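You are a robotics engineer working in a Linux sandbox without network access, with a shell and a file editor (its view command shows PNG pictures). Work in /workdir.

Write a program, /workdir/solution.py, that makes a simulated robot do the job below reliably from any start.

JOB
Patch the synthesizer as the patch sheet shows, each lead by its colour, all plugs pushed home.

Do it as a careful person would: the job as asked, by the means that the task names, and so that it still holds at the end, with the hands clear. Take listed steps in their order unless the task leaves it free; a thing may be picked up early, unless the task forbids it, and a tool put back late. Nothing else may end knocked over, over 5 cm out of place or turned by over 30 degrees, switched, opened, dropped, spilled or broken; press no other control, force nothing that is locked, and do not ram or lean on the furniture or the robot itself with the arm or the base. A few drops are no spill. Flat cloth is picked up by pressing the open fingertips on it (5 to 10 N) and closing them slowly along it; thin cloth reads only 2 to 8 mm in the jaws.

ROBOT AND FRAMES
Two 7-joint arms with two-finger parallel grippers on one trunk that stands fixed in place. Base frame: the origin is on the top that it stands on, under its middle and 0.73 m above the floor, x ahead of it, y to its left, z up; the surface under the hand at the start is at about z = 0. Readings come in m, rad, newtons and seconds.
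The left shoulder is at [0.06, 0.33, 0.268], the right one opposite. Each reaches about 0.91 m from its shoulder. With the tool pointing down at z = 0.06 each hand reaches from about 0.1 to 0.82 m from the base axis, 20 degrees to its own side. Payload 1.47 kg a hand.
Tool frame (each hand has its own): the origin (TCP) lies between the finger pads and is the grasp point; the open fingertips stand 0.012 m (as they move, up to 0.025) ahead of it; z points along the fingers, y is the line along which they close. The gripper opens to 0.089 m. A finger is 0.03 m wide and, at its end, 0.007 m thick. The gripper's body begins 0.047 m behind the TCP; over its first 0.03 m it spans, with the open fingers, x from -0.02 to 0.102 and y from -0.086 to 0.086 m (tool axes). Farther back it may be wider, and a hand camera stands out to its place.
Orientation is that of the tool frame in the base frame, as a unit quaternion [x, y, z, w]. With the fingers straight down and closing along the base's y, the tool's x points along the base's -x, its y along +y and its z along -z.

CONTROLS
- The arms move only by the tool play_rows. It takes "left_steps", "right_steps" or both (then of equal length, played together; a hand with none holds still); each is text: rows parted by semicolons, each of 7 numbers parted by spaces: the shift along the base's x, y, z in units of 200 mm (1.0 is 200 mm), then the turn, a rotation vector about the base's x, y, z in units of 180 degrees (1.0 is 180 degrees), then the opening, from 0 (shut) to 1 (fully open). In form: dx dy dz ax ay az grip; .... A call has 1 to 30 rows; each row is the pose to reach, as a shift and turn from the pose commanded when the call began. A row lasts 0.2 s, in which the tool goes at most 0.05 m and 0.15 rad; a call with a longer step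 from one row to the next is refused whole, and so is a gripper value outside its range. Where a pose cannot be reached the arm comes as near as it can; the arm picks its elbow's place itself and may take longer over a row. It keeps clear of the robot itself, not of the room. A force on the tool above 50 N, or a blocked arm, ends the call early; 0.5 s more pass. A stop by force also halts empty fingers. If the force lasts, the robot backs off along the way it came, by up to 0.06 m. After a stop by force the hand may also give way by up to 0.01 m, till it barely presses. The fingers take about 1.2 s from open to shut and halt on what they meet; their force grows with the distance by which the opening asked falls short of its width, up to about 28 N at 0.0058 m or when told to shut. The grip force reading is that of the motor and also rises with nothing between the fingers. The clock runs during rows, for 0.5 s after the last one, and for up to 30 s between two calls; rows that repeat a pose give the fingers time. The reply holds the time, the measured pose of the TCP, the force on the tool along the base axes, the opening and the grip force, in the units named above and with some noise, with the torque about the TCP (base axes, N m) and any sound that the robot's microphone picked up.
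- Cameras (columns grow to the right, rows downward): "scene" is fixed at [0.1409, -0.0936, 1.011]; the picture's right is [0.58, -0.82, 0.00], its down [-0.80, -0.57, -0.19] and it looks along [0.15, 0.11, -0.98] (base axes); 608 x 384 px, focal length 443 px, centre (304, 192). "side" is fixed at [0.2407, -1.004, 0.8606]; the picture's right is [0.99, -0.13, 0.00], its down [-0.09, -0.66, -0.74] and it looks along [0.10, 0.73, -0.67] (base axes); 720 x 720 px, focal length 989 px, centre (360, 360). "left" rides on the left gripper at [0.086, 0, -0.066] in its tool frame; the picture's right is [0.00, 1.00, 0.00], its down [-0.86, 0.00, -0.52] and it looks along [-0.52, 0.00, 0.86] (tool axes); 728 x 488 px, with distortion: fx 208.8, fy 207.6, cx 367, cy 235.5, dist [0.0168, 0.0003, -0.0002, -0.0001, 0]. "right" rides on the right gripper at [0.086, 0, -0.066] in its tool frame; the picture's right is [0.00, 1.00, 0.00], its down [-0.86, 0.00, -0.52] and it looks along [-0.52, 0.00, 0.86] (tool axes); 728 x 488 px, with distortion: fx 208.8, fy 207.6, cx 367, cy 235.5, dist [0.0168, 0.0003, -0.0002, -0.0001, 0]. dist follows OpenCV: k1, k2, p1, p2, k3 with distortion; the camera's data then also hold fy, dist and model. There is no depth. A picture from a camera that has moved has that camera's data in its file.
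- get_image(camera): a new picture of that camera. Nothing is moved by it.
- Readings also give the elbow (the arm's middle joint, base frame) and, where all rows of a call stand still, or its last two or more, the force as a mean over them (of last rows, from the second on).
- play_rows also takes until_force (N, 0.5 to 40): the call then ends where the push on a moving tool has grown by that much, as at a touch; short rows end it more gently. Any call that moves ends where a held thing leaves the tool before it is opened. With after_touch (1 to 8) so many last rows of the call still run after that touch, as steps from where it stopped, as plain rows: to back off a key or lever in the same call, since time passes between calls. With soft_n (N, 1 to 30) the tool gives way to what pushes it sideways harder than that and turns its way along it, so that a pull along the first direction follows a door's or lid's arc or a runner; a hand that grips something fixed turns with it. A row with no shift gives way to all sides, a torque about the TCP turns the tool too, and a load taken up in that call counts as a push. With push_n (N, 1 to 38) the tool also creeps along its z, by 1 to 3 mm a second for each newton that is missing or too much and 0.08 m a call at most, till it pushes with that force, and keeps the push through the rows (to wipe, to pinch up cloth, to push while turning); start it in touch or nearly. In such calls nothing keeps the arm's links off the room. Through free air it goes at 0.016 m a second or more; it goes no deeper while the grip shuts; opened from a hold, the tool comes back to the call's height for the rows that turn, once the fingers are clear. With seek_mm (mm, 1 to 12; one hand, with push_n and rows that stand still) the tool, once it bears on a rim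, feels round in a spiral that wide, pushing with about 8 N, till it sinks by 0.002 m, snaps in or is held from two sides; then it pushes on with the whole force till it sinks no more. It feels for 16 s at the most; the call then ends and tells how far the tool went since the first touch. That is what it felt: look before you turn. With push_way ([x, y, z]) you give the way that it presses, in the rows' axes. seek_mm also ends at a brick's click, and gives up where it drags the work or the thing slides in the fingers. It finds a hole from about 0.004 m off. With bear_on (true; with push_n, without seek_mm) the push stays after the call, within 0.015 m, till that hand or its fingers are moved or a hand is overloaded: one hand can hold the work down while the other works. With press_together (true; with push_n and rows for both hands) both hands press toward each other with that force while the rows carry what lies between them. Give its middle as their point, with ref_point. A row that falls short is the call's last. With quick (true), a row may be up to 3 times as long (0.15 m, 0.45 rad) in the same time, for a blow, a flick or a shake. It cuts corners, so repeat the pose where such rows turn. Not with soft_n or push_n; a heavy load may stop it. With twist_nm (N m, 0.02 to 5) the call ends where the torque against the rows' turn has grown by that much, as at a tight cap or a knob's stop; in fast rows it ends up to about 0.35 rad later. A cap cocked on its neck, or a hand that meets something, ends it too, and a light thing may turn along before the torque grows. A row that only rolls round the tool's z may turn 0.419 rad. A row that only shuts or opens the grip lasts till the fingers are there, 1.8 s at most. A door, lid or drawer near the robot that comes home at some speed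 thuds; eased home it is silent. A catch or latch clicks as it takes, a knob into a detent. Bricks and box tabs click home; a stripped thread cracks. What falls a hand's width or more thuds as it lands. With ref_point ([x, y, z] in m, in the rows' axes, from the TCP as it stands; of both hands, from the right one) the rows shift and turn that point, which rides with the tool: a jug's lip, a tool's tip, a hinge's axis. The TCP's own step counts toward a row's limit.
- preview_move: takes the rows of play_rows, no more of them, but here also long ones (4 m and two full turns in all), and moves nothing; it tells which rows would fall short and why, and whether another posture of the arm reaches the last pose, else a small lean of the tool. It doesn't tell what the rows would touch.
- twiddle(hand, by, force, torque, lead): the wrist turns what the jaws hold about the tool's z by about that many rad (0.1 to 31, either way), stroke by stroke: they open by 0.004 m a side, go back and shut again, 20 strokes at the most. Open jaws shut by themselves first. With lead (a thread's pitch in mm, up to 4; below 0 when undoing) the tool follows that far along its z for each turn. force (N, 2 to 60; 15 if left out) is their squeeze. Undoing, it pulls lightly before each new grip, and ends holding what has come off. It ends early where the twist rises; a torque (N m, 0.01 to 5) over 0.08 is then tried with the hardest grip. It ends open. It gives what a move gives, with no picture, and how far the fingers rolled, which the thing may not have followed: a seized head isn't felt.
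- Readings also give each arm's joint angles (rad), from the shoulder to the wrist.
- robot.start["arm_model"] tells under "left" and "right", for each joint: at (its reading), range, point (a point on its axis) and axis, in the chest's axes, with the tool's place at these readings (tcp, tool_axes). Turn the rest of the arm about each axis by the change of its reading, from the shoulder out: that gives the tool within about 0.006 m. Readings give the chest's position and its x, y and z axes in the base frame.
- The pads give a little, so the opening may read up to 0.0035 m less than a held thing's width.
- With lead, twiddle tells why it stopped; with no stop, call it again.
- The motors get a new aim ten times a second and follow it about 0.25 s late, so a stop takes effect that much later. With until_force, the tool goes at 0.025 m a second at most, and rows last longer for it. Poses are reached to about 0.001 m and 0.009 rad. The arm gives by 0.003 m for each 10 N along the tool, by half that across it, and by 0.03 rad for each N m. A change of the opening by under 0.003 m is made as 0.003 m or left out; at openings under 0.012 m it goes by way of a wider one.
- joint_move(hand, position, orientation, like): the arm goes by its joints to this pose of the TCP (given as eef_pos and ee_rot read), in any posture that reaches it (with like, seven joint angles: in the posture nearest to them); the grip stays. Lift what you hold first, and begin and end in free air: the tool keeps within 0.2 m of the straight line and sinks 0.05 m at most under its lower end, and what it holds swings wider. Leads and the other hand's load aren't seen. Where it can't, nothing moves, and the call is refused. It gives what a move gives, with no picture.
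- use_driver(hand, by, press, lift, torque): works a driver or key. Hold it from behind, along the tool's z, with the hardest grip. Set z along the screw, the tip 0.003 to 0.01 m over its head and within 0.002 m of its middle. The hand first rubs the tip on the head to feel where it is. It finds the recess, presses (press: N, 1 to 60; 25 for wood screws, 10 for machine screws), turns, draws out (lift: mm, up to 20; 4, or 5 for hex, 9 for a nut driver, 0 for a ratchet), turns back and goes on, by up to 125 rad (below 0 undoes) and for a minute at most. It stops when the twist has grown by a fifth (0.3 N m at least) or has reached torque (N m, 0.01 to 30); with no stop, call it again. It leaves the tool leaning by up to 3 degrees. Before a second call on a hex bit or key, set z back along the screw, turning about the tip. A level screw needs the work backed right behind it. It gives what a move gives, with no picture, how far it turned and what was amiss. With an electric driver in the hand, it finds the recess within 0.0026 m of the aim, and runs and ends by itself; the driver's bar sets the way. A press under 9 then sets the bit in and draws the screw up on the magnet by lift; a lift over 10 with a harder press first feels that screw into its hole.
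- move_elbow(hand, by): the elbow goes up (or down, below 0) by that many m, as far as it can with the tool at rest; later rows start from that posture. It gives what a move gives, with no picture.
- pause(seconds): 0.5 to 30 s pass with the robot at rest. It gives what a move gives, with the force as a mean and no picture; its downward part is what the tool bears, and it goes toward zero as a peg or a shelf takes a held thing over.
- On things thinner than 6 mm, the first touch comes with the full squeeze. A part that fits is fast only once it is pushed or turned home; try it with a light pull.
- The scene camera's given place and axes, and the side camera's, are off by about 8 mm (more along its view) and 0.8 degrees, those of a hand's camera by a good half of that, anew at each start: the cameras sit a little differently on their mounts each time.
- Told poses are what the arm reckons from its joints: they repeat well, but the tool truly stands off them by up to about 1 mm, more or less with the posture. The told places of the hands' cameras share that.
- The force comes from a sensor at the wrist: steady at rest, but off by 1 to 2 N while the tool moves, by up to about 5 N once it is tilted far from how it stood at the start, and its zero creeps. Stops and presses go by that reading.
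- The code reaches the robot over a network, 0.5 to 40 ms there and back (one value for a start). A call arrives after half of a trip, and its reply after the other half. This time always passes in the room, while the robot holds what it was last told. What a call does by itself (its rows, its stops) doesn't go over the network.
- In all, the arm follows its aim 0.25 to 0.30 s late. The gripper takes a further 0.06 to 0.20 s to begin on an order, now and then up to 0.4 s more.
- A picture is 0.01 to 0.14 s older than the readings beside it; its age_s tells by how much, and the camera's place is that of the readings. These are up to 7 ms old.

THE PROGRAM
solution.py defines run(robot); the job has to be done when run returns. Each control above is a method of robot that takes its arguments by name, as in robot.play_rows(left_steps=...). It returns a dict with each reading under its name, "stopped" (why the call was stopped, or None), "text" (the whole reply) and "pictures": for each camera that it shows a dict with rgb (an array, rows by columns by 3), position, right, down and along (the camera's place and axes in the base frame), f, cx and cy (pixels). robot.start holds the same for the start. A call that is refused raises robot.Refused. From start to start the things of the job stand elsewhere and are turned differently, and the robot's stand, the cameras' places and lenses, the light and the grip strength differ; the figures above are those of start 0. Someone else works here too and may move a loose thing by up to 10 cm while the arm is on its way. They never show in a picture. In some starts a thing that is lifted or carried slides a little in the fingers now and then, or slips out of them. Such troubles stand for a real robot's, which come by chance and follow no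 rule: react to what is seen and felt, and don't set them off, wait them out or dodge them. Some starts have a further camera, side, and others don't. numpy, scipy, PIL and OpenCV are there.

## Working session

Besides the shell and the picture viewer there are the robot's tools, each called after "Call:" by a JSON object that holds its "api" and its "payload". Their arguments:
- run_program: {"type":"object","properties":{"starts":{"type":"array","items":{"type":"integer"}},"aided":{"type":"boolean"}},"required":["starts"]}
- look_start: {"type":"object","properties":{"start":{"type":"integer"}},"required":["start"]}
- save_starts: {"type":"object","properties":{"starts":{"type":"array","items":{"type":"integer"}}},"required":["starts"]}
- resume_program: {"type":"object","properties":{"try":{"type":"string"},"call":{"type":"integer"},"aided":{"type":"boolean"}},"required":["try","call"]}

Start 0 reads:
clock: 0.0
left_eef_pos: [0.3796, 0.0962, 0.3389]
left_ee_rot: [0.0, 1.0, 0.0, 0.0]
left_wrist_force: [0.0, 0.0, 0.0]
left_torque: [0.0, 0.0, 0.0]
left_gripper_width: 0.0888
left_gripper_force: 0.0
left_joint angles: [0.852, -0.284, -0.187, 2.011, -0.052, 1.41, -2.461]
left_elbow: [0.0461, 0.361, 0.5641]
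right_eef_pos: [0.4047, -0.2248, 0.3053]
right_ee_rot: [0.001, 1.0, 0.0, 0.0]
right_wrist_force: [0.0, 0.0, 0.0]
right_torque: [0.0, 0.0, 0.0]
right_gripper_width: 0.0888
right_gripper_force: 0.1
right_joint angles: [1.353, -0.646, -0.796, 2.19, -0.449, 1.449, -2.414]
right_elbow: [0.065, -0.4821, 0.524]
chest position: [0.0001, -0.0001, 0.2681]
chest axes: [[1.0, 0.0004, 0.0], [-0.0004, 1.0, 0.0], [0.0, 0.0, 1.0]]
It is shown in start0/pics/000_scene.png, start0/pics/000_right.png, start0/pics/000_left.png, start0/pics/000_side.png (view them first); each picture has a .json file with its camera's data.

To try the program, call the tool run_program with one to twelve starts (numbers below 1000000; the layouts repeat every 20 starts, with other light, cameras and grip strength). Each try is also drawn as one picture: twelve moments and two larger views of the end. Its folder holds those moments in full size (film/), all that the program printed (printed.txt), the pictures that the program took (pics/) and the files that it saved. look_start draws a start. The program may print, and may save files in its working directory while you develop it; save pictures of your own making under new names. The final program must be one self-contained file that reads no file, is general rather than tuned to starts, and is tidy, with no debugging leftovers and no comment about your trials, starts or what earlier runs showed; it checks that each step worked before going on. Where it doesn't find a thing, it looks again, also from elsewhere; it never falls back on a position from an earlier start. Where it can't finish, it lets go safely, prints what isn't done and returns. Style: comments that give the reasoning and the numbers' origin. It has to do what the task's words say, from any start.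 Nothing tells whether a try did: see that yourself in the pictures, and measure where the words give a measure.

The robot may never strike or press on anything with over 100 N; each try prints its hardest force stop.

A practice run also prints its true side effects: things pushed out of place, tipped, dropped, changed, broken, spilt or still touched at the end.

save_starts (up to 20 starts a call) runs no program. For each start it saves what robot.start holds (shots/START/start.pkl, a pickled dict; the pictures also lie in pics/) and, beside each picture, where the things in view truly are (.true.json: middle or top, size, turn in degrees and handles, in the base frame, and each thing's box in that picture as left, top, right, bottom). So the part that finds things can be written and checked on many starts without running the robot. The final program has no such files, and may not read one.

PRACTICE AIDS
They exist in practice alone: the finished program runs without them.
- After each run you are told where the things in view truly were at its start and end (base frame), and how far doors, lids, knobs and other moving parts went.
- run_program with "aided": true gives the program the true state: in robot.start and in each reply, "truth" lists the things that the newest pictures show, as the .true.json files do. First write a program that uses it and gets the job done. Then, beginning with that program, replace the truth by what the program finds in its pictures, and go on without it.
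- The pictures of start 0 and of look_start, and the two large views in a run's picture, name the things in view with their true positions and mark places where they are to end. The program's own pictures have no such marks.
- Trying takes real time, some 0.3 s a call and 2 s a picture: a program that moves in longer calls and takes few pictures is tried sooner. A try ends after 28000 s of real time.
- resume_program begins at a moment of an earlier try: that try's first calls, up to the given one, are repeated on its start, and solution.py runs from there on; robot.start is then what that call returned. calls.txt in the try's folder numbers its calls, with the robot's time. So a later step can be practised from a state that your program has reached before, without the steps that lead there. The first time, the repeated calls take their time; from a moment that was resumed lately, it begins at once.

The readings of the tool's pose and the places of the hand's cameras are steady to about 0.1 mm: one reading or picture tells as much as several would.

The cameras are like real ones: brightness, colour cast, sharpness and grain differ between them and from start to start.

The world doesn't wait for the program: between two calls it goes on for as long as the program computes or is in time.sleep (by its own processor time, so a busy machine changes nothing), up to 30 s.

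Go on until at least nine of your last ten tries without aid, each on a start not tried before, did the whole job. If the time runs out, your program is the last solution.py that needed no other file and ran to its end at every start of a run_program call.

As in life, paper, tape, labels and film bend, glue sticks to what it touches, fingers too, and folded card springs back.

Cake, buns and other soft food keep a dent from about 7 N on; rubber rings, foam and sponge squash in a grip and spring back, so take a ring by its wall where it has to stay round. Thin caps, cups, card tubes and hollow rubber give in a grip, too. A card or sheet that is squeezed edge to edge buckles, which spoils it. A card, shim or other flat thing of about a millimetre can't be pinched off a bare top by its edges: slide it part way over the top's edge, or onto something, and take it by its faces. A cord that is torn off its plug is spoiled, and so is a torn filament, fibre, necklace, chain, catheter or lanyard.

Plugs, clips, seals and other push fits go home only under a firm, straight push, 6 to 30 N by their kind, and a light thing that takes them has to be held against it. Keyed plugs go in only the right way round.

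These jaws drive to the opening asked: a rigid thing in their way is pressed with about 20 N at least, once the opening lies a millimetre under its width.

```bash
cd /workdir; ls -laR . | head -50; cat start0/pics/*.json; nproc; free -g; python3 -c "import cv2, scipy, numpy; print(cv2.__version__, scipy.__version__, numpy.__version__)"
```

```text
.:
total 16
drwxr-xr-x  4 agent agent 4096 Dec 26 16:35 .
drwxr-xr-x 22 root  root  4096 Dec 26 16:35 ..
drwxr-xr-x  2 agent agent 4096 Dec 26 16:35 pics
drwxr-xr-x  3 agent agent 4096 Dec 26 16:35 start0

./pics:
total 8
drwxr-xr-x 2 agent agent 4096 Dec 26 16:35 .
drwxr-xr-x 4 agent agent 4096 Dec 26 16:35 ..

./start0:
total 12
drwxr-xr-x 3 agent agent 4096 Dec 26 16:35 .
drwxr-xr-x 4 agent agent 4096 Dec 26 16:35 ..
drwxr-xr-x 2 agent agent 4096 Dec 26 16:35 pics

./start0/pics:
total 1980
drwxr-xr-x 2 agent agent   4096 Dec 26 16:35 .
drwxr-xr-x 3 agent agent   4096 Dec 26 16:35 ..
-rw-r--r-- 1 agent agent    274 Jan  1  1970 000_left.json
-rw-r--r-- 1 agent agent 453039 Jan  1  1970 000_left.png
-rw-r--r-- 1 agent agent    276 Jan  1  1970 000_right.json
-rw-r--r-- 1 agent agent 520751 Jan  1  1970 000_right.png
-rw-r--r-- 1 agent agent    196 Jan  1  1970 000_scene.json
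-rw-r--r-- 1 agent agent 350173 Jan  1  1970 000_scene.png
-rw-r--r-- 1 agent agent    198 Jan  1  1970 000_side.json
-rw-r--r-- 1 agent agent 670461 Jan  1  1970 000_side.png
{"position": [0.2926, 0.0956, 0.4052], "right": [0.0001, 1.0, 0.0007], "down": [0.8557, -0.0004, 0.5174], "along": [0.5174, 0.0005, -0.8557], "f": 208.8, "cx": 367.0, "cy": 235.5, "fy": 207.6, "dist": [0.0168, 0.0003, -0.0002, -0.0001, 0], "model": "radial", "age_s": 0.032}{"position": [0.3188, -0.2254, 0.3722], "right": [0.0012, 1.0, 0.0006], "down": [0.8555, -0.0013, 0.5178], "along": [0.5178, -0.0001, -0.8555], "f": 208.8, "cx": 367.0, "cy": 235.5, "fy": 207.6, "dist": [0.0168, 0.0003, -0.0002, -0.0001, 0], "model": "radial", "age_s": 0.051}{"position": [0.1409, -0.0936, 1.011], "right": [0.5786, -0.8156, 0.0], "down": [-0.801, -0.5682, -0.1883], "along": [0.1536, 0.109, -0.9821], "f": 443.3, "cx": 304.0, "cy": 192.0, "age_s": 0.069}{"position": [0.2407, -1.004, 0.8606], "right": [0.9909, -0.1347, 0.0], "down": [-0.0904, -0.6647, -0.7416], "along": [0.0999, 0.7349, -0.6708], "f": 989.1, "cx": 360.0, "cy": 360.0, "age_s": 0.126}2
               total        used        free      shared  buff/cache   available
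Mem:               3           0           3           0           0           3
Swap:              0           0           0
4.12.0 1.16.1 2.3.5
```

View /workdir/start0/pics/000_scene.png

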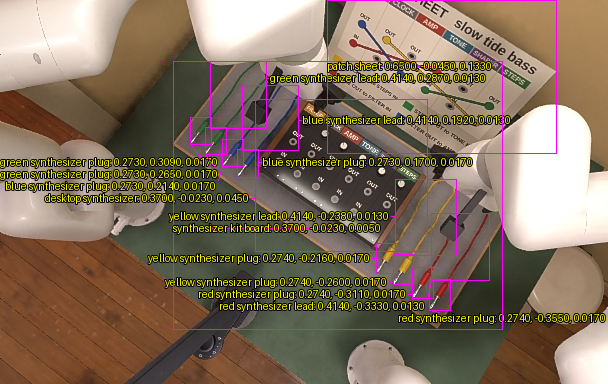

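View /workdir/start0/pics/000_right.png

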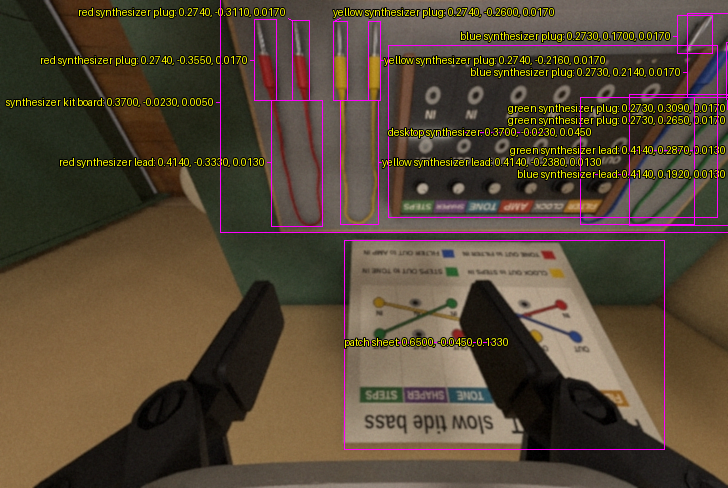

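View /workdir/start0/pics/000_left.png

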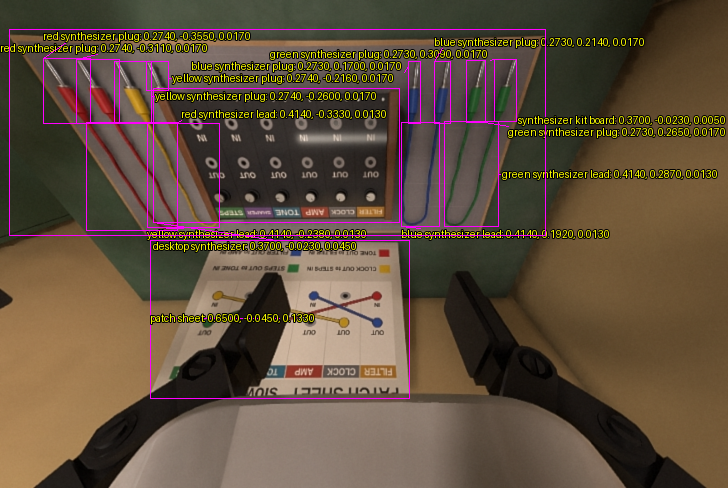

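View /workdir/start0/pics/000_side.png

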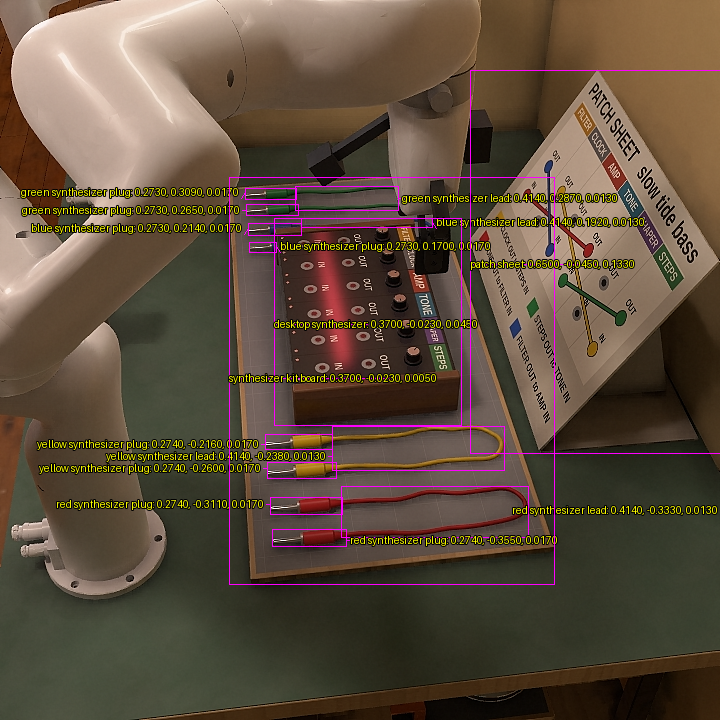

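Call:
{"api": "save_starts", "payload": {"starts": [0,1,2,3,4,5,6,7,8,9,10,11,12,13,14,15,16,17,18,19]}}

```text
shots/0: start.pkl, pics/000_scene.true.json, pics/000_right.true.json, pics/000_left.true.json, pics/000_side.true.json
shots/1: start.pkl, pics/000_scene.true.json, pics/000_right.true.json, pics/000_left.true.json, pics/000_side.true.json
shots/2: start.pkl, pics/000_scene.true.json, pics/000_right.true.json, pics/000_left.true.json, pics/000_side.true.json
shots/3: start.pkl, pics/000_scene.true.json, pics/000_right.true.json, pics/000_left.true.json, pics/000_side.true.json
shots/4: start.pkl, pics/000_scene.true.json, pics/000_right.true.json, pics/000_left.true.json, pics/000_side.true.json
shots/5: start.pkl, pics/000_scene.true.json, pics/000_right.true.json, pics/000_left.true.json, pics/000_side.true.json
shots/6: start.pkl, pics/000_scene.true.json, pics/000_right.true.json, pics/000_left.true.json, pics/000_side.true.json
shots/7: start.pkl, pics/000_scene.true.json, pics/000_right.true.json, pics/000_left.true.json, pics/000_side.true.json
shots/8: start.pkl, pics/000_scene.true.json, pics/000_right.true.json, pics/000_left.true.json, pics/000_side.true.json
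shots/9: start.pkl, pics/000_scene.true.json, pics/000_right.true.json, pics/000_left.true.json, pics/000_side.true.json
shots/10: start.pkl, pics/000_scene.true.json, pics/000_right.true.json, pics/000_left.true.json, pics/000_side.true.json
shots/11: start.pkl, pics/000_scene.true.json, pics/000_right.true.json, pics/000_left.true.json, pics/000_side.true.json
shots/12: start.pkl, pics/000_scene.true.json, pics/000_right.true.json, pics/000_left.true.json, pics/000_side.true.json
shots/13: start.pkl, pics/000_scene.true.json, pics/000_right.true.json, pics/000_left.true.json, pics/000_side.true.json
shots/14: start.pkl, pics/000_scene.true.json, pics/000_right.true.json, pics/000_left.true.json, pics/000_side.true.json
shots/15: start.pkl, pics/000_scene.true.json, pics/000_right.true.json, pics/000_left.true.json, pics/000_side.true.json
shots/16: start.pkl, pics/000_scene.true.json, pics/000_right.true.json, pics/000_left.true.json, pics/000_side.true.json
shots/17: start.pkl, pics/000_scene.true.json, pics/000_right.true.json, pics/000_left.true.json, pics/000_side.true.json
shots/18: start.pkl, pics/000_scene.true.json, pics/000_right.true.json, pics/000_left.true.json, pics/000_side.true.json
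shots/19: start.pkl, pics/000_scene.true.json, pics/000_right.true.json, pics/000_left.true.json, pics/000_side.true.json
```

```bash
cd /workdir; ls shots/0/pics shots/1/pics; cat shots/0/pics/000_side.true.json; echo; python3 -c "
import pickle
d=pickle.load(open('shots/0/start.pkl','rb'))
for k,v in d.items():
    if k=='pictures':
        for c,p in v.items(): print(c,{a:(b if a!='rgb' else b.shape) for a,b in p.items()})
    else: print(k,repr(v))
"
```

```text
shots/0/pics:
000_left.json
000_left.png
000_left.true.json
000_right.json
000_right.png
000_right.true.json
000_scene.json
000_scene.png
000_scene.true.json
000_side.json
000_side.png
000_side.true.json

shots/1/pics:
000_left.json
000_left.png
000_left.true.json
000_right.json
000_right.png
000_right.true.json
000_scene.json
000_scene.png
000_scene.true.json
000_side.json
000_side.png
000_side.true.json
{"time_s": 0.0, "things": [{"name": "yellow synthesizer lead", "centre": [0.414, -0.238, 0.013], "corners": [[0.312, -0.216, 0.016], [0.312, -0.26, 0.016], [0.498, -0.26, 0.012], [0.495, -0.221, 0.012]], "top_z": 0.017, "box": [332, 426, 504, 470]}, {"name": "yellow synthesizer plug", "centre": [0.274, -0.216, 0.017], "size": [0.015, 0.015, 0.078], "yaw": -90.0, "tilt": 90, "foot_top_z": [0.009, 0.024], "box": [265, 434, 332, 449]}, {"name": "yellow synthesizer plug", "centre": [0.274, -0.26, 0.017], "size": [0.015, 0.015, 0.078], "yaw": -90.0, "tilt": 90, "foot_top_z": [0.009, 0.024], "box": [267, 462, 336, 478]}, {"name": "green synthesizer lead", "centre": [0.414, 0.287, 0.013], "corners": [[0.311, 0.309, 0.016], [0.311, 0.265, 0.016], [0.503, 0.269, 0.012], [0.504, 0.298, 0.012]], "top_z": 0.017, "box": [295, 186, 398, 210]}, {"name": "green synthesizer plug", "centre": [0.273, 0.309, 0.017], "size": [0.015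, 0.015, 0.078], "yaw": -90.0, "tilt": 90, "foot_top_z": [0.009, 0.024], "box": [245, 188, 296, 199]}, {"name": "green synthesizer plug", "centre": [0.273, 0.265, 0.017], "size": [0.015, 0.015, 0.078], "yaw": -90.0, "tilt": 90, "foot_top_z": [0.009, 0.024], "box": [246, 204, 298, 215]}, {"name": "red synthesizer lead", "centre": [0.414, -0.333, 0.013], "corners": [[0.312, -0.311, 0.016], [0.312, -0.355, 0.016], [0.507, -0.346, 0.012], [0.504, -0.314, 0.012]], "top_z": 0.017, "box": [341, 486, 528, 537]}, {"name": "red synthesizer plug", "centre": [0.274, -0.311, 0.017], "size": [0.015, 0.015, 0.078], "yaw": -90.0, "tilt": 90, "foot_top_z": [0.009, 0.024], "box": [270, 497, 342, 514]}, {"name": "red synthesizer plug", "centre": [0.274, -0.355, 0.017], "size": [0.015, 0.015, 0.078], "yaw": -90.0, "tilt": 90, "foot_top_z": [0.009, 0.024], "box": [272, 529, 346, 546]}, {"name": "blue synthesizer lead", "centre": [0.414, 0.192, 0.013], "corners": [[0.311, 0.214, 0.016], [0.311, 0.17, 0.016], [0.501, 0.177, 0.012], [0.497, 0.213, 0.012]], "top_z": 0.017, "box": [301, 218, 432, 227]}, {"name": "blue synthesizer plug", "centre": [0.273, 0.214, 0.017], "size": [0.015, 0.015, 0.078], "yaw": -90.0, "tilt": 90, "foot_top_z": [0.009, 0.024], "box": [248, 223, 301, 235]}, {"name": "blue synthesizer plug", "centre": [0.273, 0.17, 0.017], "size": [0.015, 0.015, 0.078], "yaw": -90.0, "tilt": 90, "foot_top_z": [0.009, 0.024], "box": [249, 242, 276, 252]}, {"name": "desktop synthesizer", "centre": [0.37, -0.023, 0.045], "size": [0.328, 0.196, 0.072], "yaw": -90.0, "tilt": 0, "foot_top_z": [0.009, 0.081], "box": [274, 218, 461, 425]}, {"name": "synthesizer kit board", "centre": [0.37, -0.023, 0.005], "size": [0.74, 0.32, 0.009], "yaw": -90.0, "tilt": 0, "foot_top_z": [0.0, 0.009], "box": [229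, 177, 554, 584]}, {"name": "patch sheet", "centre": [0.65, -0.045, 0.133], "size": [0.42, 0.193, 0.265], "yaw": -91.0, "tilt": 0, "foot_top_z": [0.0, 0.265], "box": [470, 70, 720, 453]}]}
stopped None
text 'clock: 0.0\nleft_eef_pos: [0.3796, 0.0962, 0.3389]\nleft_ee_rot: [0.0, 1.0, 0.0, 0.0]\nleft_wrist_force: [0.0, 0.0, 0.0]\nleft_torque: [0.0, 0.0, 0.0]\nleft_gripper_width: 0.0888\nleft_gripper_force: 0.0\nleft_joint angles: [0.852, -0.284, -0.187, 2.011, -0.052, 1.41, -2.461]\nleft_elbow: [0.0461, 0.361, 0.5641]\nright_eef_pos: [0.4047, -0.2248, 0.3053]\nright_ee_rot: [0.001, 1.0, 0.0, 0.0]\nright_wrist_force: [0.0, 0.0, 0.0]\nright_torque: [0.0, 0.0, 0.0]\nright_gripper_width: 0.0888\nright_gripper_force: 0.1\nright_joint angles: [1.353, -0.646, -0.796, 2.19, -0.449, 1.449, -2.414]\nright_elbow: [0.065, -0.4821, 0.524]\nchest position: [0.0001, -0.0001, 0.2681]\nchest axes: [[1.0, 0.0004, 0.0], [-0.0004, 1.0, 0.0], [0.0, 0.0, 1.0]]'
clock 0.0
left_eef_pos [0.3796, 0.0962, 0.3389]
left_ee_rot [0.0, 1.0, 0.0, 0.0]
left_wrist_force [0.0, 0.0, 0.0]
left_torque [0.0, 0.0, 0.0]
left_gripper_width 0.0888
left_gripper_force 0.0
left_joint angles [0.852, -0.284, -0.187, 2.011, -0.052, 1.41, -2.461]
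left_elbow [0.0461, 0.361, 0.5641]
right_eef_pos [0.4047, -0.2248, 0.3053]
right_ee_rot [0.001, 1.0, 0.0, 0.0]
right_wrist_force [0.0, 0.0, 0.0]
right_torque [0.0, 0.0, 0.0]
right_gripper_width 0.0888
right_gripper_force 0.1
right_joint angles [1.353, -0.646, -0.796, 2.19, -0.449, 1.449, -2.414]
right_elbow [0.065, -0.4821, 0.524]
chest position [0.0001, -0.0001, 0.2681]
chest axes [[1.0, 0.0004, 0.0], [-0.0004, 1.0, 0.0], [0.0, 0.0, 1.0]]
scene {'position': array([ 0.1409, -0.0936,  1.011 ]), 'right': array([ 0.5786, -0.8156,  0.    ]), 'down': array([-0.801 , -0.5682, -0.1883]), 'along': array([ 0.1536,  0.109 , -0.9821]), 'f': 443.3, 'cx': 304.0, 'cy': 192.0, 'age_s': 0.069, 'rgb': (384, 608, 3)}
right {'position': array([ 0.3188, -0.2254,  0.3722]), 'right': array([1.2e-03, 1.0e+00, 6.0e-04]), 'down': array([ 0.8555, -0.0013,  0.5178]), 'along': array([ 5.178e-01, -1.000e-04, -8.555e-01]), 'f': 208.8, 'cx': 367.0, 'cy': 235.5, 'fy': 207.6, 'dist': array([ 0.0168,  0.0003, -0.0002, -0.0001,  0.    ]), 'model': 'radial', 'age_s': 0.051, 'rgb': (488, 728, 3)}
left {'position': array([0.2926, 0.0956, 0.4052]), 'right': array([1.e-04, 1.e+00, 7.e-04]), 'down': array([ 8.557e-01, -4.000e-04,  5.174e-01]), 'along': array([ 5.174e-01,  5.000e-04, -8.557e-01]), 'f': 208.8, 'cx': 367.0, 'cy': 235.5, 'fy': 207.6, 'dist': array([ 0.0168,  0.0003, -0.0002, -0.0001,  0.    ]), 'model': 'radial', 'age_s': 0.032, 'rgb': (488, 728, 3)}
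side {'position': array([ 0.2407, -1.004 ,  0.8606]), 'right': array([ 0.9909, -0.1347,  0.    ]), 'down': array([-0.0904, -0.6647, -0.7416]), 'along': array([ 0.0999,  0.7349, -0.6708]), 'f': 989.1, 'cx': 360.0, 'cy': 360.0, 'age_s': 0.126, 'rgb': (720, 720, 3)}
arm_model {'left': {'at': [0.85207, -0.28519, -0.18692, 2.01097, -0.05323, 1.41075, -2.46161], 'range': [[-3.05433, 3.05433], [-2.02458, 2.05949], [-3.05433, 3.05433], [-0.05236, 3.15905], [-3.05433, 3.05433], [-1.65806, 3.10669], [-3.05433, 3.05433]], 'point': [[0.06, 0.33, 0.0], [0.06, 0.33, 0.0], [0.0057, 0.392, 0.2812], [0.0457, 0.3612, 0.2957], [0.3205, 0.1438, 0.3177], [0.3205, 0.1438, 0.3177], [0.3797, 0.0959, 0.2208]], 'axis': [[0.0, 0.0, -1.0], [0.7527, 0.6584, 0.0], [0.1852, -0.2118, -0.9596], [0.6221, 0.7812, -0.0523], [-0.7672, 0.6215, 0.1588], [0.6295, 0.777, 0.0002], [-0.0005, 0.0002, 1.0]], 'slides': [False, False, False, False, False, False, False], 'tcp': [0.3797, 0.0959, 0.071], 'tool_axes': [[-1.0, 0.0009, -0.0005], [0.0009, 1.0, -0.0002], [0.0005, -0.0002, -1.0]]}, 'right': {'at': [1.35228, -0.6456, -0.79622, 2.18952, -0.44855, 1.4495, -2.41396], 'range': [[-3.05433, 3.05433], [-2.02458, 2.05949], [-3.05433, 3.05433], [-0.05236, 3.15905], [-3.05433, 3.05433], [-1.65806, 3.10669], [-3.05433, 3.05433]], 'point': [[0.06, -0.33, 0.0], [0.06, -0.33, 0.0], [0.0218, -0.5021, 0.2341], [0.0648, -0.4816, 0.2562], [0.3477, -0.2755, 0.2842], [0.3477, -0.2755, 0.2842], [0.4046, -0.2251, 0.1873]], 'axis': [[0.0, 0.0, 1.0], [-0.9762, 0.2168, 0.0], [-0.1305, -0.5873, 0.7988], [-0.559, 0.709, 0.43], [0.7427, 0.6587, -0.1205], [-0.6636, 0.7481, -0.0006], [0.0008, -0.0001, -1.0]], 'slides': [False, False, False, False, False, False, False], 'tcp': [0.4048, -0.2251, 0.0375], 'tool_axes': [[-1.0, 0.0021, -0.0008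], [0.0021, 1.0, -0.0001], [0.0008, -0.0001, -1.0]]}}
```

View /workdir/shots/0/pics/000_side.png

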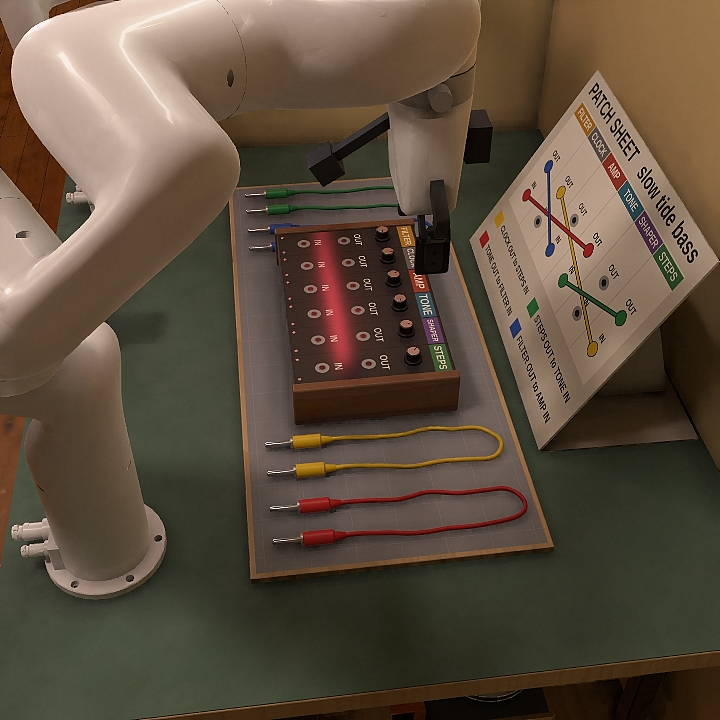

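```bash
cd /workdir; mkdir -p mine; cat > mont.py <<'E'
import cv2, numpy as np, sys, json, pickle
for g in range(0,20,10):
    ims=[]
    for s in range(g,g+10):
        im=cv2.imread(f'shots/{s}/pics/000_scene.png')
        im=cv2.resize(im,(608,384))
        cv2.putText(im,str(s),(10,30),0,1,(0,255,255),2)
        ims.append(im)
    ims+= [np.zeros_like(ims[0])]*2
    cv2.imwrite(f'mine/scene_{g}.png',np.vstack([np.hstack(ims[i:i+3]) for i in range(0,12,3)]))
for s in range(20):
    th={}
    for c in ['side','scene','left','right']:
        T=json.load(open(f'shots/{s}/pics/000_{c}.true.json'))['things']
        for t in T: th[(t['name'],tuple(t['centre']))]=t
    d=pickle.load(open(f'shots/{s}/start.pkl','rb'))
    print(s, list(d['pictures']), d['left_eef_pos'], d['right_eef_pos'], d['chest position'], d['arm_model']['left']['point'][0], d['pictures']['left']['f'], d['pictures']['scene']['rgb'].shape)
    for k,t in sorted(th.items()):
        if 'plug' in k[0]: continue
        if 'lead' in k[0]: print('    ',t['name'][:6],t['centre'],end='')
    print()
    for k,t in sorted(th.items()):
        if 'plug' in k[0] or 'lead' in k[0]: continue
        print('    ',t['name'],t['centre'],t.get('size'),t.get('yaw'))
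E
python3 mont.py
```

```text
0 ['scene', 'right', 'left', 'side'] [0.3796, 0.0962, 0.3389] [0.4047, -0.2248, 0.3053] [0.0001, -0.0001, 0.2681] [0.06, 0.33, 0.0] 208.8 (384, 608, 3)
     blue s [0.414, 0.192, 0.013]     green  [0.414, 0.287, 0.013]     red sy [0.414, -0.333, 0.013]     yellow [0.414, -0.238, 0.013]
     desktop synthesizer [0.37, -0.023, 0.045] [0.328, 0.196, 0.072] -90.0
     patch sheet [0.65, -0.045, 0.133] [0.42, 0.193, 0.265] -91.0
     synthesizer kit board [0.37, -0.023, 0.005] [0.74, 0.32, 0.009] -90.0
1 ['scene', 'right', 'left', 'side'] [0.401, 0.2305, 0.2716] [0.3794, -0.0987, 0.3485] [-0.0, 0.0001, 0.2679] [0.06, 0.33, 0.0] 208.8 (384, 608, 3)
     blue s [0.414, 0.242, 0.013]     green  [0.414, 0.337, 0.013]     red sy [0.414, -0.283, 0.013]     yellow [0.414, -0.188, 0.013]
     desktop synthesizer [0.369, 0.027, 0.045] [0.328, 0.196, 0.072] -90.0
     patch sheet [0.644, 0.012, 0.133] [0.42, 0.193, 0.265] -90.0
     synthesizer kit board [0.369, 0.027, 0.005] [0.74, 0.32, 0.009] -90.0
2 ['scene', 'right', 'left', 'side'] [0.3732, 0.1191, 0.2815] [0.3639, -0.286, 0.3141] [-0.0, -0.0001, 0.2678] [0.06, 0.33, 0.0] 208.8 (384, 608, 3)
     blue s [0.411, 0.135, 0.013]     green  [0.41, 0.229, 0.013]     red sy [0.415, -0.39, 0.013]     yellow [0.414, -0.296, 0.013]
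     desktop synthesizer [0.368, -0.081, 0.045] [0.328, 0.196, 0.072] -90.0
     patch sheet [0.649, -0.054, 0.133] [0.42, 0.193, 0.265] -90.0
     synthesizer kit board [0.368, -0.081, 0.005] [0.74, 0.32, 0.009] -90.0
3 ['scene', 'right', 'left', 'side'] [0.3583, 0.1576, 0.3579] [0.3781, -0.1018, 0.3049] [-0.0, -0.0, 0.2679] [0.06, 0.33, 0.0] 208.8 (384, 608, 3)
     blue s [0.415, 0.249, 0.013]     green  [0.415, 0.344, 0.013]     red sy [0.415, -0.276, 0.013]     yellow [0.415, -0.181, 0.013]
     desktop synthesizer [0.37, 0.034, 0.045] [0.328, 0.196, 0.072] -90.0
     patch sheet [0.645, 0.027, 0.133] [0.42, 0.193, 0.265] -90.0
     synthesizer kit board [0.37, 0.034, 0.005] [0.74, 0.32, 0.009] -90.0
4 ['scene', 'right', 'left', 'side'] [0.3608, 0.1524, 0.3476] [0.38, -0.096, 0.3605] [0.0001, 0.0, 0.2679] [0.06, 0.33, 0.0] 208.8 (384, 608, 3)
     blue s [0.414, 0.23, 0.013]     green  [0.414, 0.324, 0.013]     red sy [0.417, -0.295, 0.013]     yellow [0.416, -0.201, 0.013]
     desktop synthesizer [0.371, 0.014, 0.045] [0.328, 0.196, 0.072] -90.0
     patch sheet [0.645, 0.027, 0.133] [0.42, 0.193, 0.265] -90.0
     synthesizer kit board [0.371, 0.014, 0.005] [0.74, 0.32, 0.009] -90.0
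5 ['scene', 'right', 'left', 'side'] [0.3449, 0.1836, 0.375] [0.4372, -0.1516, 0.2887] [0.0, -0.0001, 0.2681] [0.06, 0.33, 0.0] 208.8 (384, 608, 3)
     blue s [0.364, 0.242, 0.013]     green  [0.364, 0.337, 0.013]     red sy [0.364, -0.283, 0.013]     yellow [0.364, -0.188, 0.013]
     desktop synthesizer [0.319, 0.027, 0.045] [0.328, 0.196, 0.072] -90.0
     patch sheet [0.593, 0.039, 0.133] [0.42, 0.193, 0.265] -90.0
     synthesizer kit board [0.319, 0.027, 0.005] [0.74, 0.32, 0.009] -90.0
6 ['scene', 'right', 'left', 'side'] [0.4282, 0.1769, 0.2953] [0.3672, -0.1353, 0.313] [-0.0, 0.0002, 0.2681] [0.06, 0.33, 0.0] 208.8 (384, 608, 3)
     blue s [0.409, 0.204, 0.013]     green  [0.409, 0.298, 0.013]     red sy [0.413, -0.321, 0.013]     yellow [0.412, -0.227, 0.013]
     desktop synthesizer [0.366, -0.012, 0.045] [0.328, 0.196, 0.072] -90.0
     patch sheet [0.645, -0.023, 0.133] [0.42, 0.193, 0.265] -90.0
     synthesizer kit board [0.366, -0.012, 0.005] [0.74, 0.32, 0.009] -90.0
7 ['scene', 'right', 'left', 'side'] [0.3586, 0.1586, 0.3454] [0.3522, -0.171, 0.3536] [-0.0001, -0.0001, 0.268] [0.06, 0.33, 0.0] 208.8 (384, 608, 3)
     blue s [0.387, 0.212, 0.013]     green  [0.382, 0.306, 0.013]     red sy [0.413, -0.313, 0.013]     yellow [0.408, -0.218, 0.013]
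     desktop synthesizer [0.353, -0.005, 0.045] [0.328, 0.196, 0.072] -87.0
     patch sheet [0.645, -0.012, 0.133] [0.42, 0.193, 0.265] -90.0
     synthesizer kit board [0.353, -0.005, 0.005] [0.74, 0.32, 0.009] -87.0
8 ['scene', 'right', 'left', 'side'] [0.3644, 0.1439, 0.3401] [0.3383, -0.1979, 0.373] [0.0001, -0.0, 0.2681] [0.06, 0.33, 0.0] 208.8 (384, 608, 3)
     blue s [0.414, 0.192, 0.013]     green  [0.414, 0.287, 0.013]     red sy [0.414, -0.333, 0.013]     yellow [0.414, -0.238, 0.013]
     desktop synthesizer [0.37, -0.023, 0.045] [0.328, 0.196, 0.072] -90.0
     patch sheet [0.643, -0.004, 0.133] [0.42, 0.193, 0.265] -90.0
     synthesizer kit board [0.37, -0.023, 0.005] [0.74, 0.32, 0.009] -90.0
9 ['scene', 'right', 'left', 'side'] [0.4168, 0.201, 0.305] [0.4489, -0.1129, 0.2856] [-0.0, 0.0001, 0.268] [0.06, 0.33, 0.0] 208.8 (384, 608, 3)
     blue s [0.355, 0.222, 0.013]     green  [0.353, 0.316, 0.013]     red sy [0.365, -0.303, 0.013]     yellow [0.363, -0.208, 0.013]
     desktop synthesizer [0.314, 0.006, 0.045] [0.328, 0.196, 0.072] -89.0
     patch sheet [0.595, 0.027, 0.133] [0.42, 0.193, 0.265] -90.0
     synthesizer kit board [0.314, 0.006, 0.005] [0.74, 0.32, 0.009] -89.0
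10 ['scene', 'right', 'left', 'side'] [0.3643, 0.1454, 0.3427] [0.362, -0.1491, 0.365] [0.0, 0.0001, 0.2679] [0.06, 0.33, 0.0] 208.8 (384, 608, 3)
     blue s [0.364, 0.192, 0.013]     green  [0.364, 0.287, 0.013]     red sy [0.364, -0.333, 0.013]     yellow [0.364, -0.238, 0.013]
     desktop synthesizer [0.32, -0.023, 0.045] [0.328, 0.196, 0.072] -90.0
     patch sheet [0.595, -0.023, 0.133] [0.42, 0.193, 0.265] -90.0
     synthesizer kit board [0.32, -0.023, 0.005] [0.74, 0.32, 0.009] -90.0
11 ['scene', 'right', 'left', 'side'] [0.4089, 0.217, 0.2778] [0.3799, -0.0953, 0.3615] [-0.0002, 0.0001, 0.2679] [0.06, 0.33, 0.0] 208.8 (384, 608, 3)
     blue s [0.414, 0.242, 0.013]     green  [0.414, 0.337, 0.013]     red sy [0.414, -0.283, 0.013]     yellow [0.414, -0.188, 0.013]
     desktop synthesizer [0.369, 0.027, 0.045] [0.328, 0.196, 0.072] -90.0
     patch sheet [0.645, 0.027, 0.133] [0.42, 0.193, 0.265] -90.0
     synthesizer kit board [0.369, 0.027, 0.005] [0.74, 0.32, 0.009] -90.0
12 ['scene', 'right', 'left', 'side'] [0.4041, 0.2242, 0.3013] [0.3798, -0.0955, 0.3485] [-0.0001, 0.0001, 0.268] [0.06, 0.33, 0.0] 208.8 (384, 608, 3)
     blue s [0.414, 0.292, 0.013]     green  [0.414, 0.387, 0.013]     red sy [0.414, -0.233, 0.013]     yellow [0.414, -0.138, 0.013]
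     desktop synthesizer [0.369, 0.077, 0.045] [0.328, 0.196, 0.072] -90.0
     patch sheet [0.645, 0.077, 0.133] [0.42, 0.193, 0.265] -90.0
     synthesizer kit board [0.369, 0.077, 0.005] [0.74, 0.32, 0.009] -90.0
13 ['scene', 'right', 'left', 'side'] [0.3565, 0.1612, 0.3244] [0.3635, -0.1452, 0.3615] [0.0002, -0.0, 0.2681] [0.06, 0.33, 0.0] 208.8 (384, 608, 3)
     blue s [0.414, 0.192, 0.013]     green  [0.414, 0.287, 0.013]     red sy [0.414, -0.333, 0.013]     yellow [0.414, -0.238, 0.013]
     desktop synthesizer [0.37, -0.023, 0.045] [0.328, 0.196, 0.072] -90.0
     patch sheet [0.645, -0.023, 0.133] [0.42, 0.193, 0.265] -90.0
     synthesizer kit board [0.37, -0.023, 0.005] [0.74, 0.32, 0.009] -90.0
14 ['scene', 'right', 'left', 'side'] [0.3603, 0.1533, 0.3651] [0.3767, -0.1065, 0.3226] [0.0, -0.0001, 0.2678] [0.06, 0.33, 0.0] 208.8 (384, 608, 3)
     blue s [0.414, 0.242, 0.013]     green  [0.414, 0.337, 0.013]     red sy [0.414, -0.283, 0.013]     yellow [0.414, -0.188, 0.013]
     desktop synthesizer [0.369, 0.027, 0.045] [0.328, 0.196, 0.072] -90.0
     patch sheet [0.645, 0.027, 0.133] [0.42, 0.193, 0.265] -90.0
     synthesizer kit board [0.369, 0.027, 0.005] [0.74, 0.32, 0.009] -90.0
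15 ['scene', 'right', 'left', 'side'] [0.3978, 0.2363, 0.2717] [0.3839, -0.0777, 0.3412] [0.0001, -0.0, 0.268] [0.06, 0.33, 0.0] 208.8 (384, 608, 3)
     blue s [0.414, 0.292, 0.013]     green  [0.414, 0.387, 0.013]     red sy [0.414, -0.233, 0.013]     yellow [0.414, -0.138, 0.013]
     desktop synthesizer [0.369, 0.077, 0.045] [0.328, 0.196, 0.072] -90.0
     patch sheet [0.645, 0.077, 0.133] [0.42, 0.193, 0.265] -90.0
     synthesizer kit board [0.369, 0.077, 0.005] [0.74, 0.32, 0.009] -90.0
16 ['scene', 'right', 'left', 'side'] [0.3714, 0.1233, 0.3091] [0.4041, -0.225, 0.3268] [-0.0002, -0.0002, 0.268] [0.06, 0.33, 0.0] 208.8 (384, 608, 3)
     blue s [0.414, 0.192, 0.013]     green  [0.414, 0.287, 0.013]     red sy [0.414, -0.333, 0.013]     yellow [0.414, -0.238, 0.013]
     desktop synthesizer [0.37, -0.023, 0.045] [0.328, 0.196, 0.072] -90.0
     patch sheet [0.645, -0.023, 0.133] [0.42, 0.193, 0.265] -90.0
     synthesizer kit board [0.37, -0.023, 0.005] [0.74, 0.32, 0.009] -90.0
17 ['scene', 'right', 'left', 'side'] [0.354, 0.1674, 0.3255] [0.3574, -0.1601, 0.3326] [0.0001, 0.0, 0.2681] [0.06, 0.33, 0.0] 208.8 (384, 608, 3)
     blue s [0.414, 0.192, 0.013]     green  [0.414, 0.287, 0.013]     red sy [0.414, -0.333, 0.013]     yellow [0.414, -0.238, 0.013]
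     desktop synthesizer [0.37, -0.023, 0.045] [0.328, 0.196, 0.072] -90.0
     patch sheet [0.645, -0.023, 0.133] [0.42, 0.193, 0.265] -90.0
     synthesizer kit board [0.37, -0.023, 0.005] [0.74, 0.32, 0.009] -90.0
18 ['scene', 'right', 'left', 'side'] [0.4361, 0.1554, 0.2995] [0.3483, -0.1798, 0.3394] [0.0001, 0.0001, 0.2681] [0.06, 0.33, 0.0] 208.8 (384, 608, 3)
     blue s [0.414, 0.192, 0.013]     green  [0.414, 0.287, 0.013]     red sy [0.414, -0.333, 0.013]     yellow [0.414, -0.238, 0.013]
     desktop synthesizer [0.369, -0.023, 0.045] [0.328, 0.196, 0.072] -90.0
     patch sheet [0.645, -0.023, 0.133] [0.42, 0.193, 0.265] -90.0
     synthesizer kit board [0.369, -0.023, 0.005] [0.74, 0.32, 0.009] -90.0
19 ['scene', 'right', 'left', 'side'] [0.3738, 0.1173, 0.3402] [0.3561, -0.1623, 0.3787] [0.0001, 0.0, 0.2681] [0.06, 0.33, 0.0] 208.8 (384, 608, 3)
     blue s [0.414, 0.192, 0.013]     green  [0.414, 0.287, 0.013]     red sy [0.414, -0.333, 0.013]     yellow [0.414, -0.238, 0.013]
     desktop synthesizer [0.369, -0.023, 0.045] [0.328, 0.196, 0.072] -90.0
     patch sheet [0.645, -0.023, 0.133] [0.42, 0.193, 0.265] -90.0
     synthesizer kit board [0.369, -0.023, 0.005] [0.74, 0.32, 0.009] -90.0
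```

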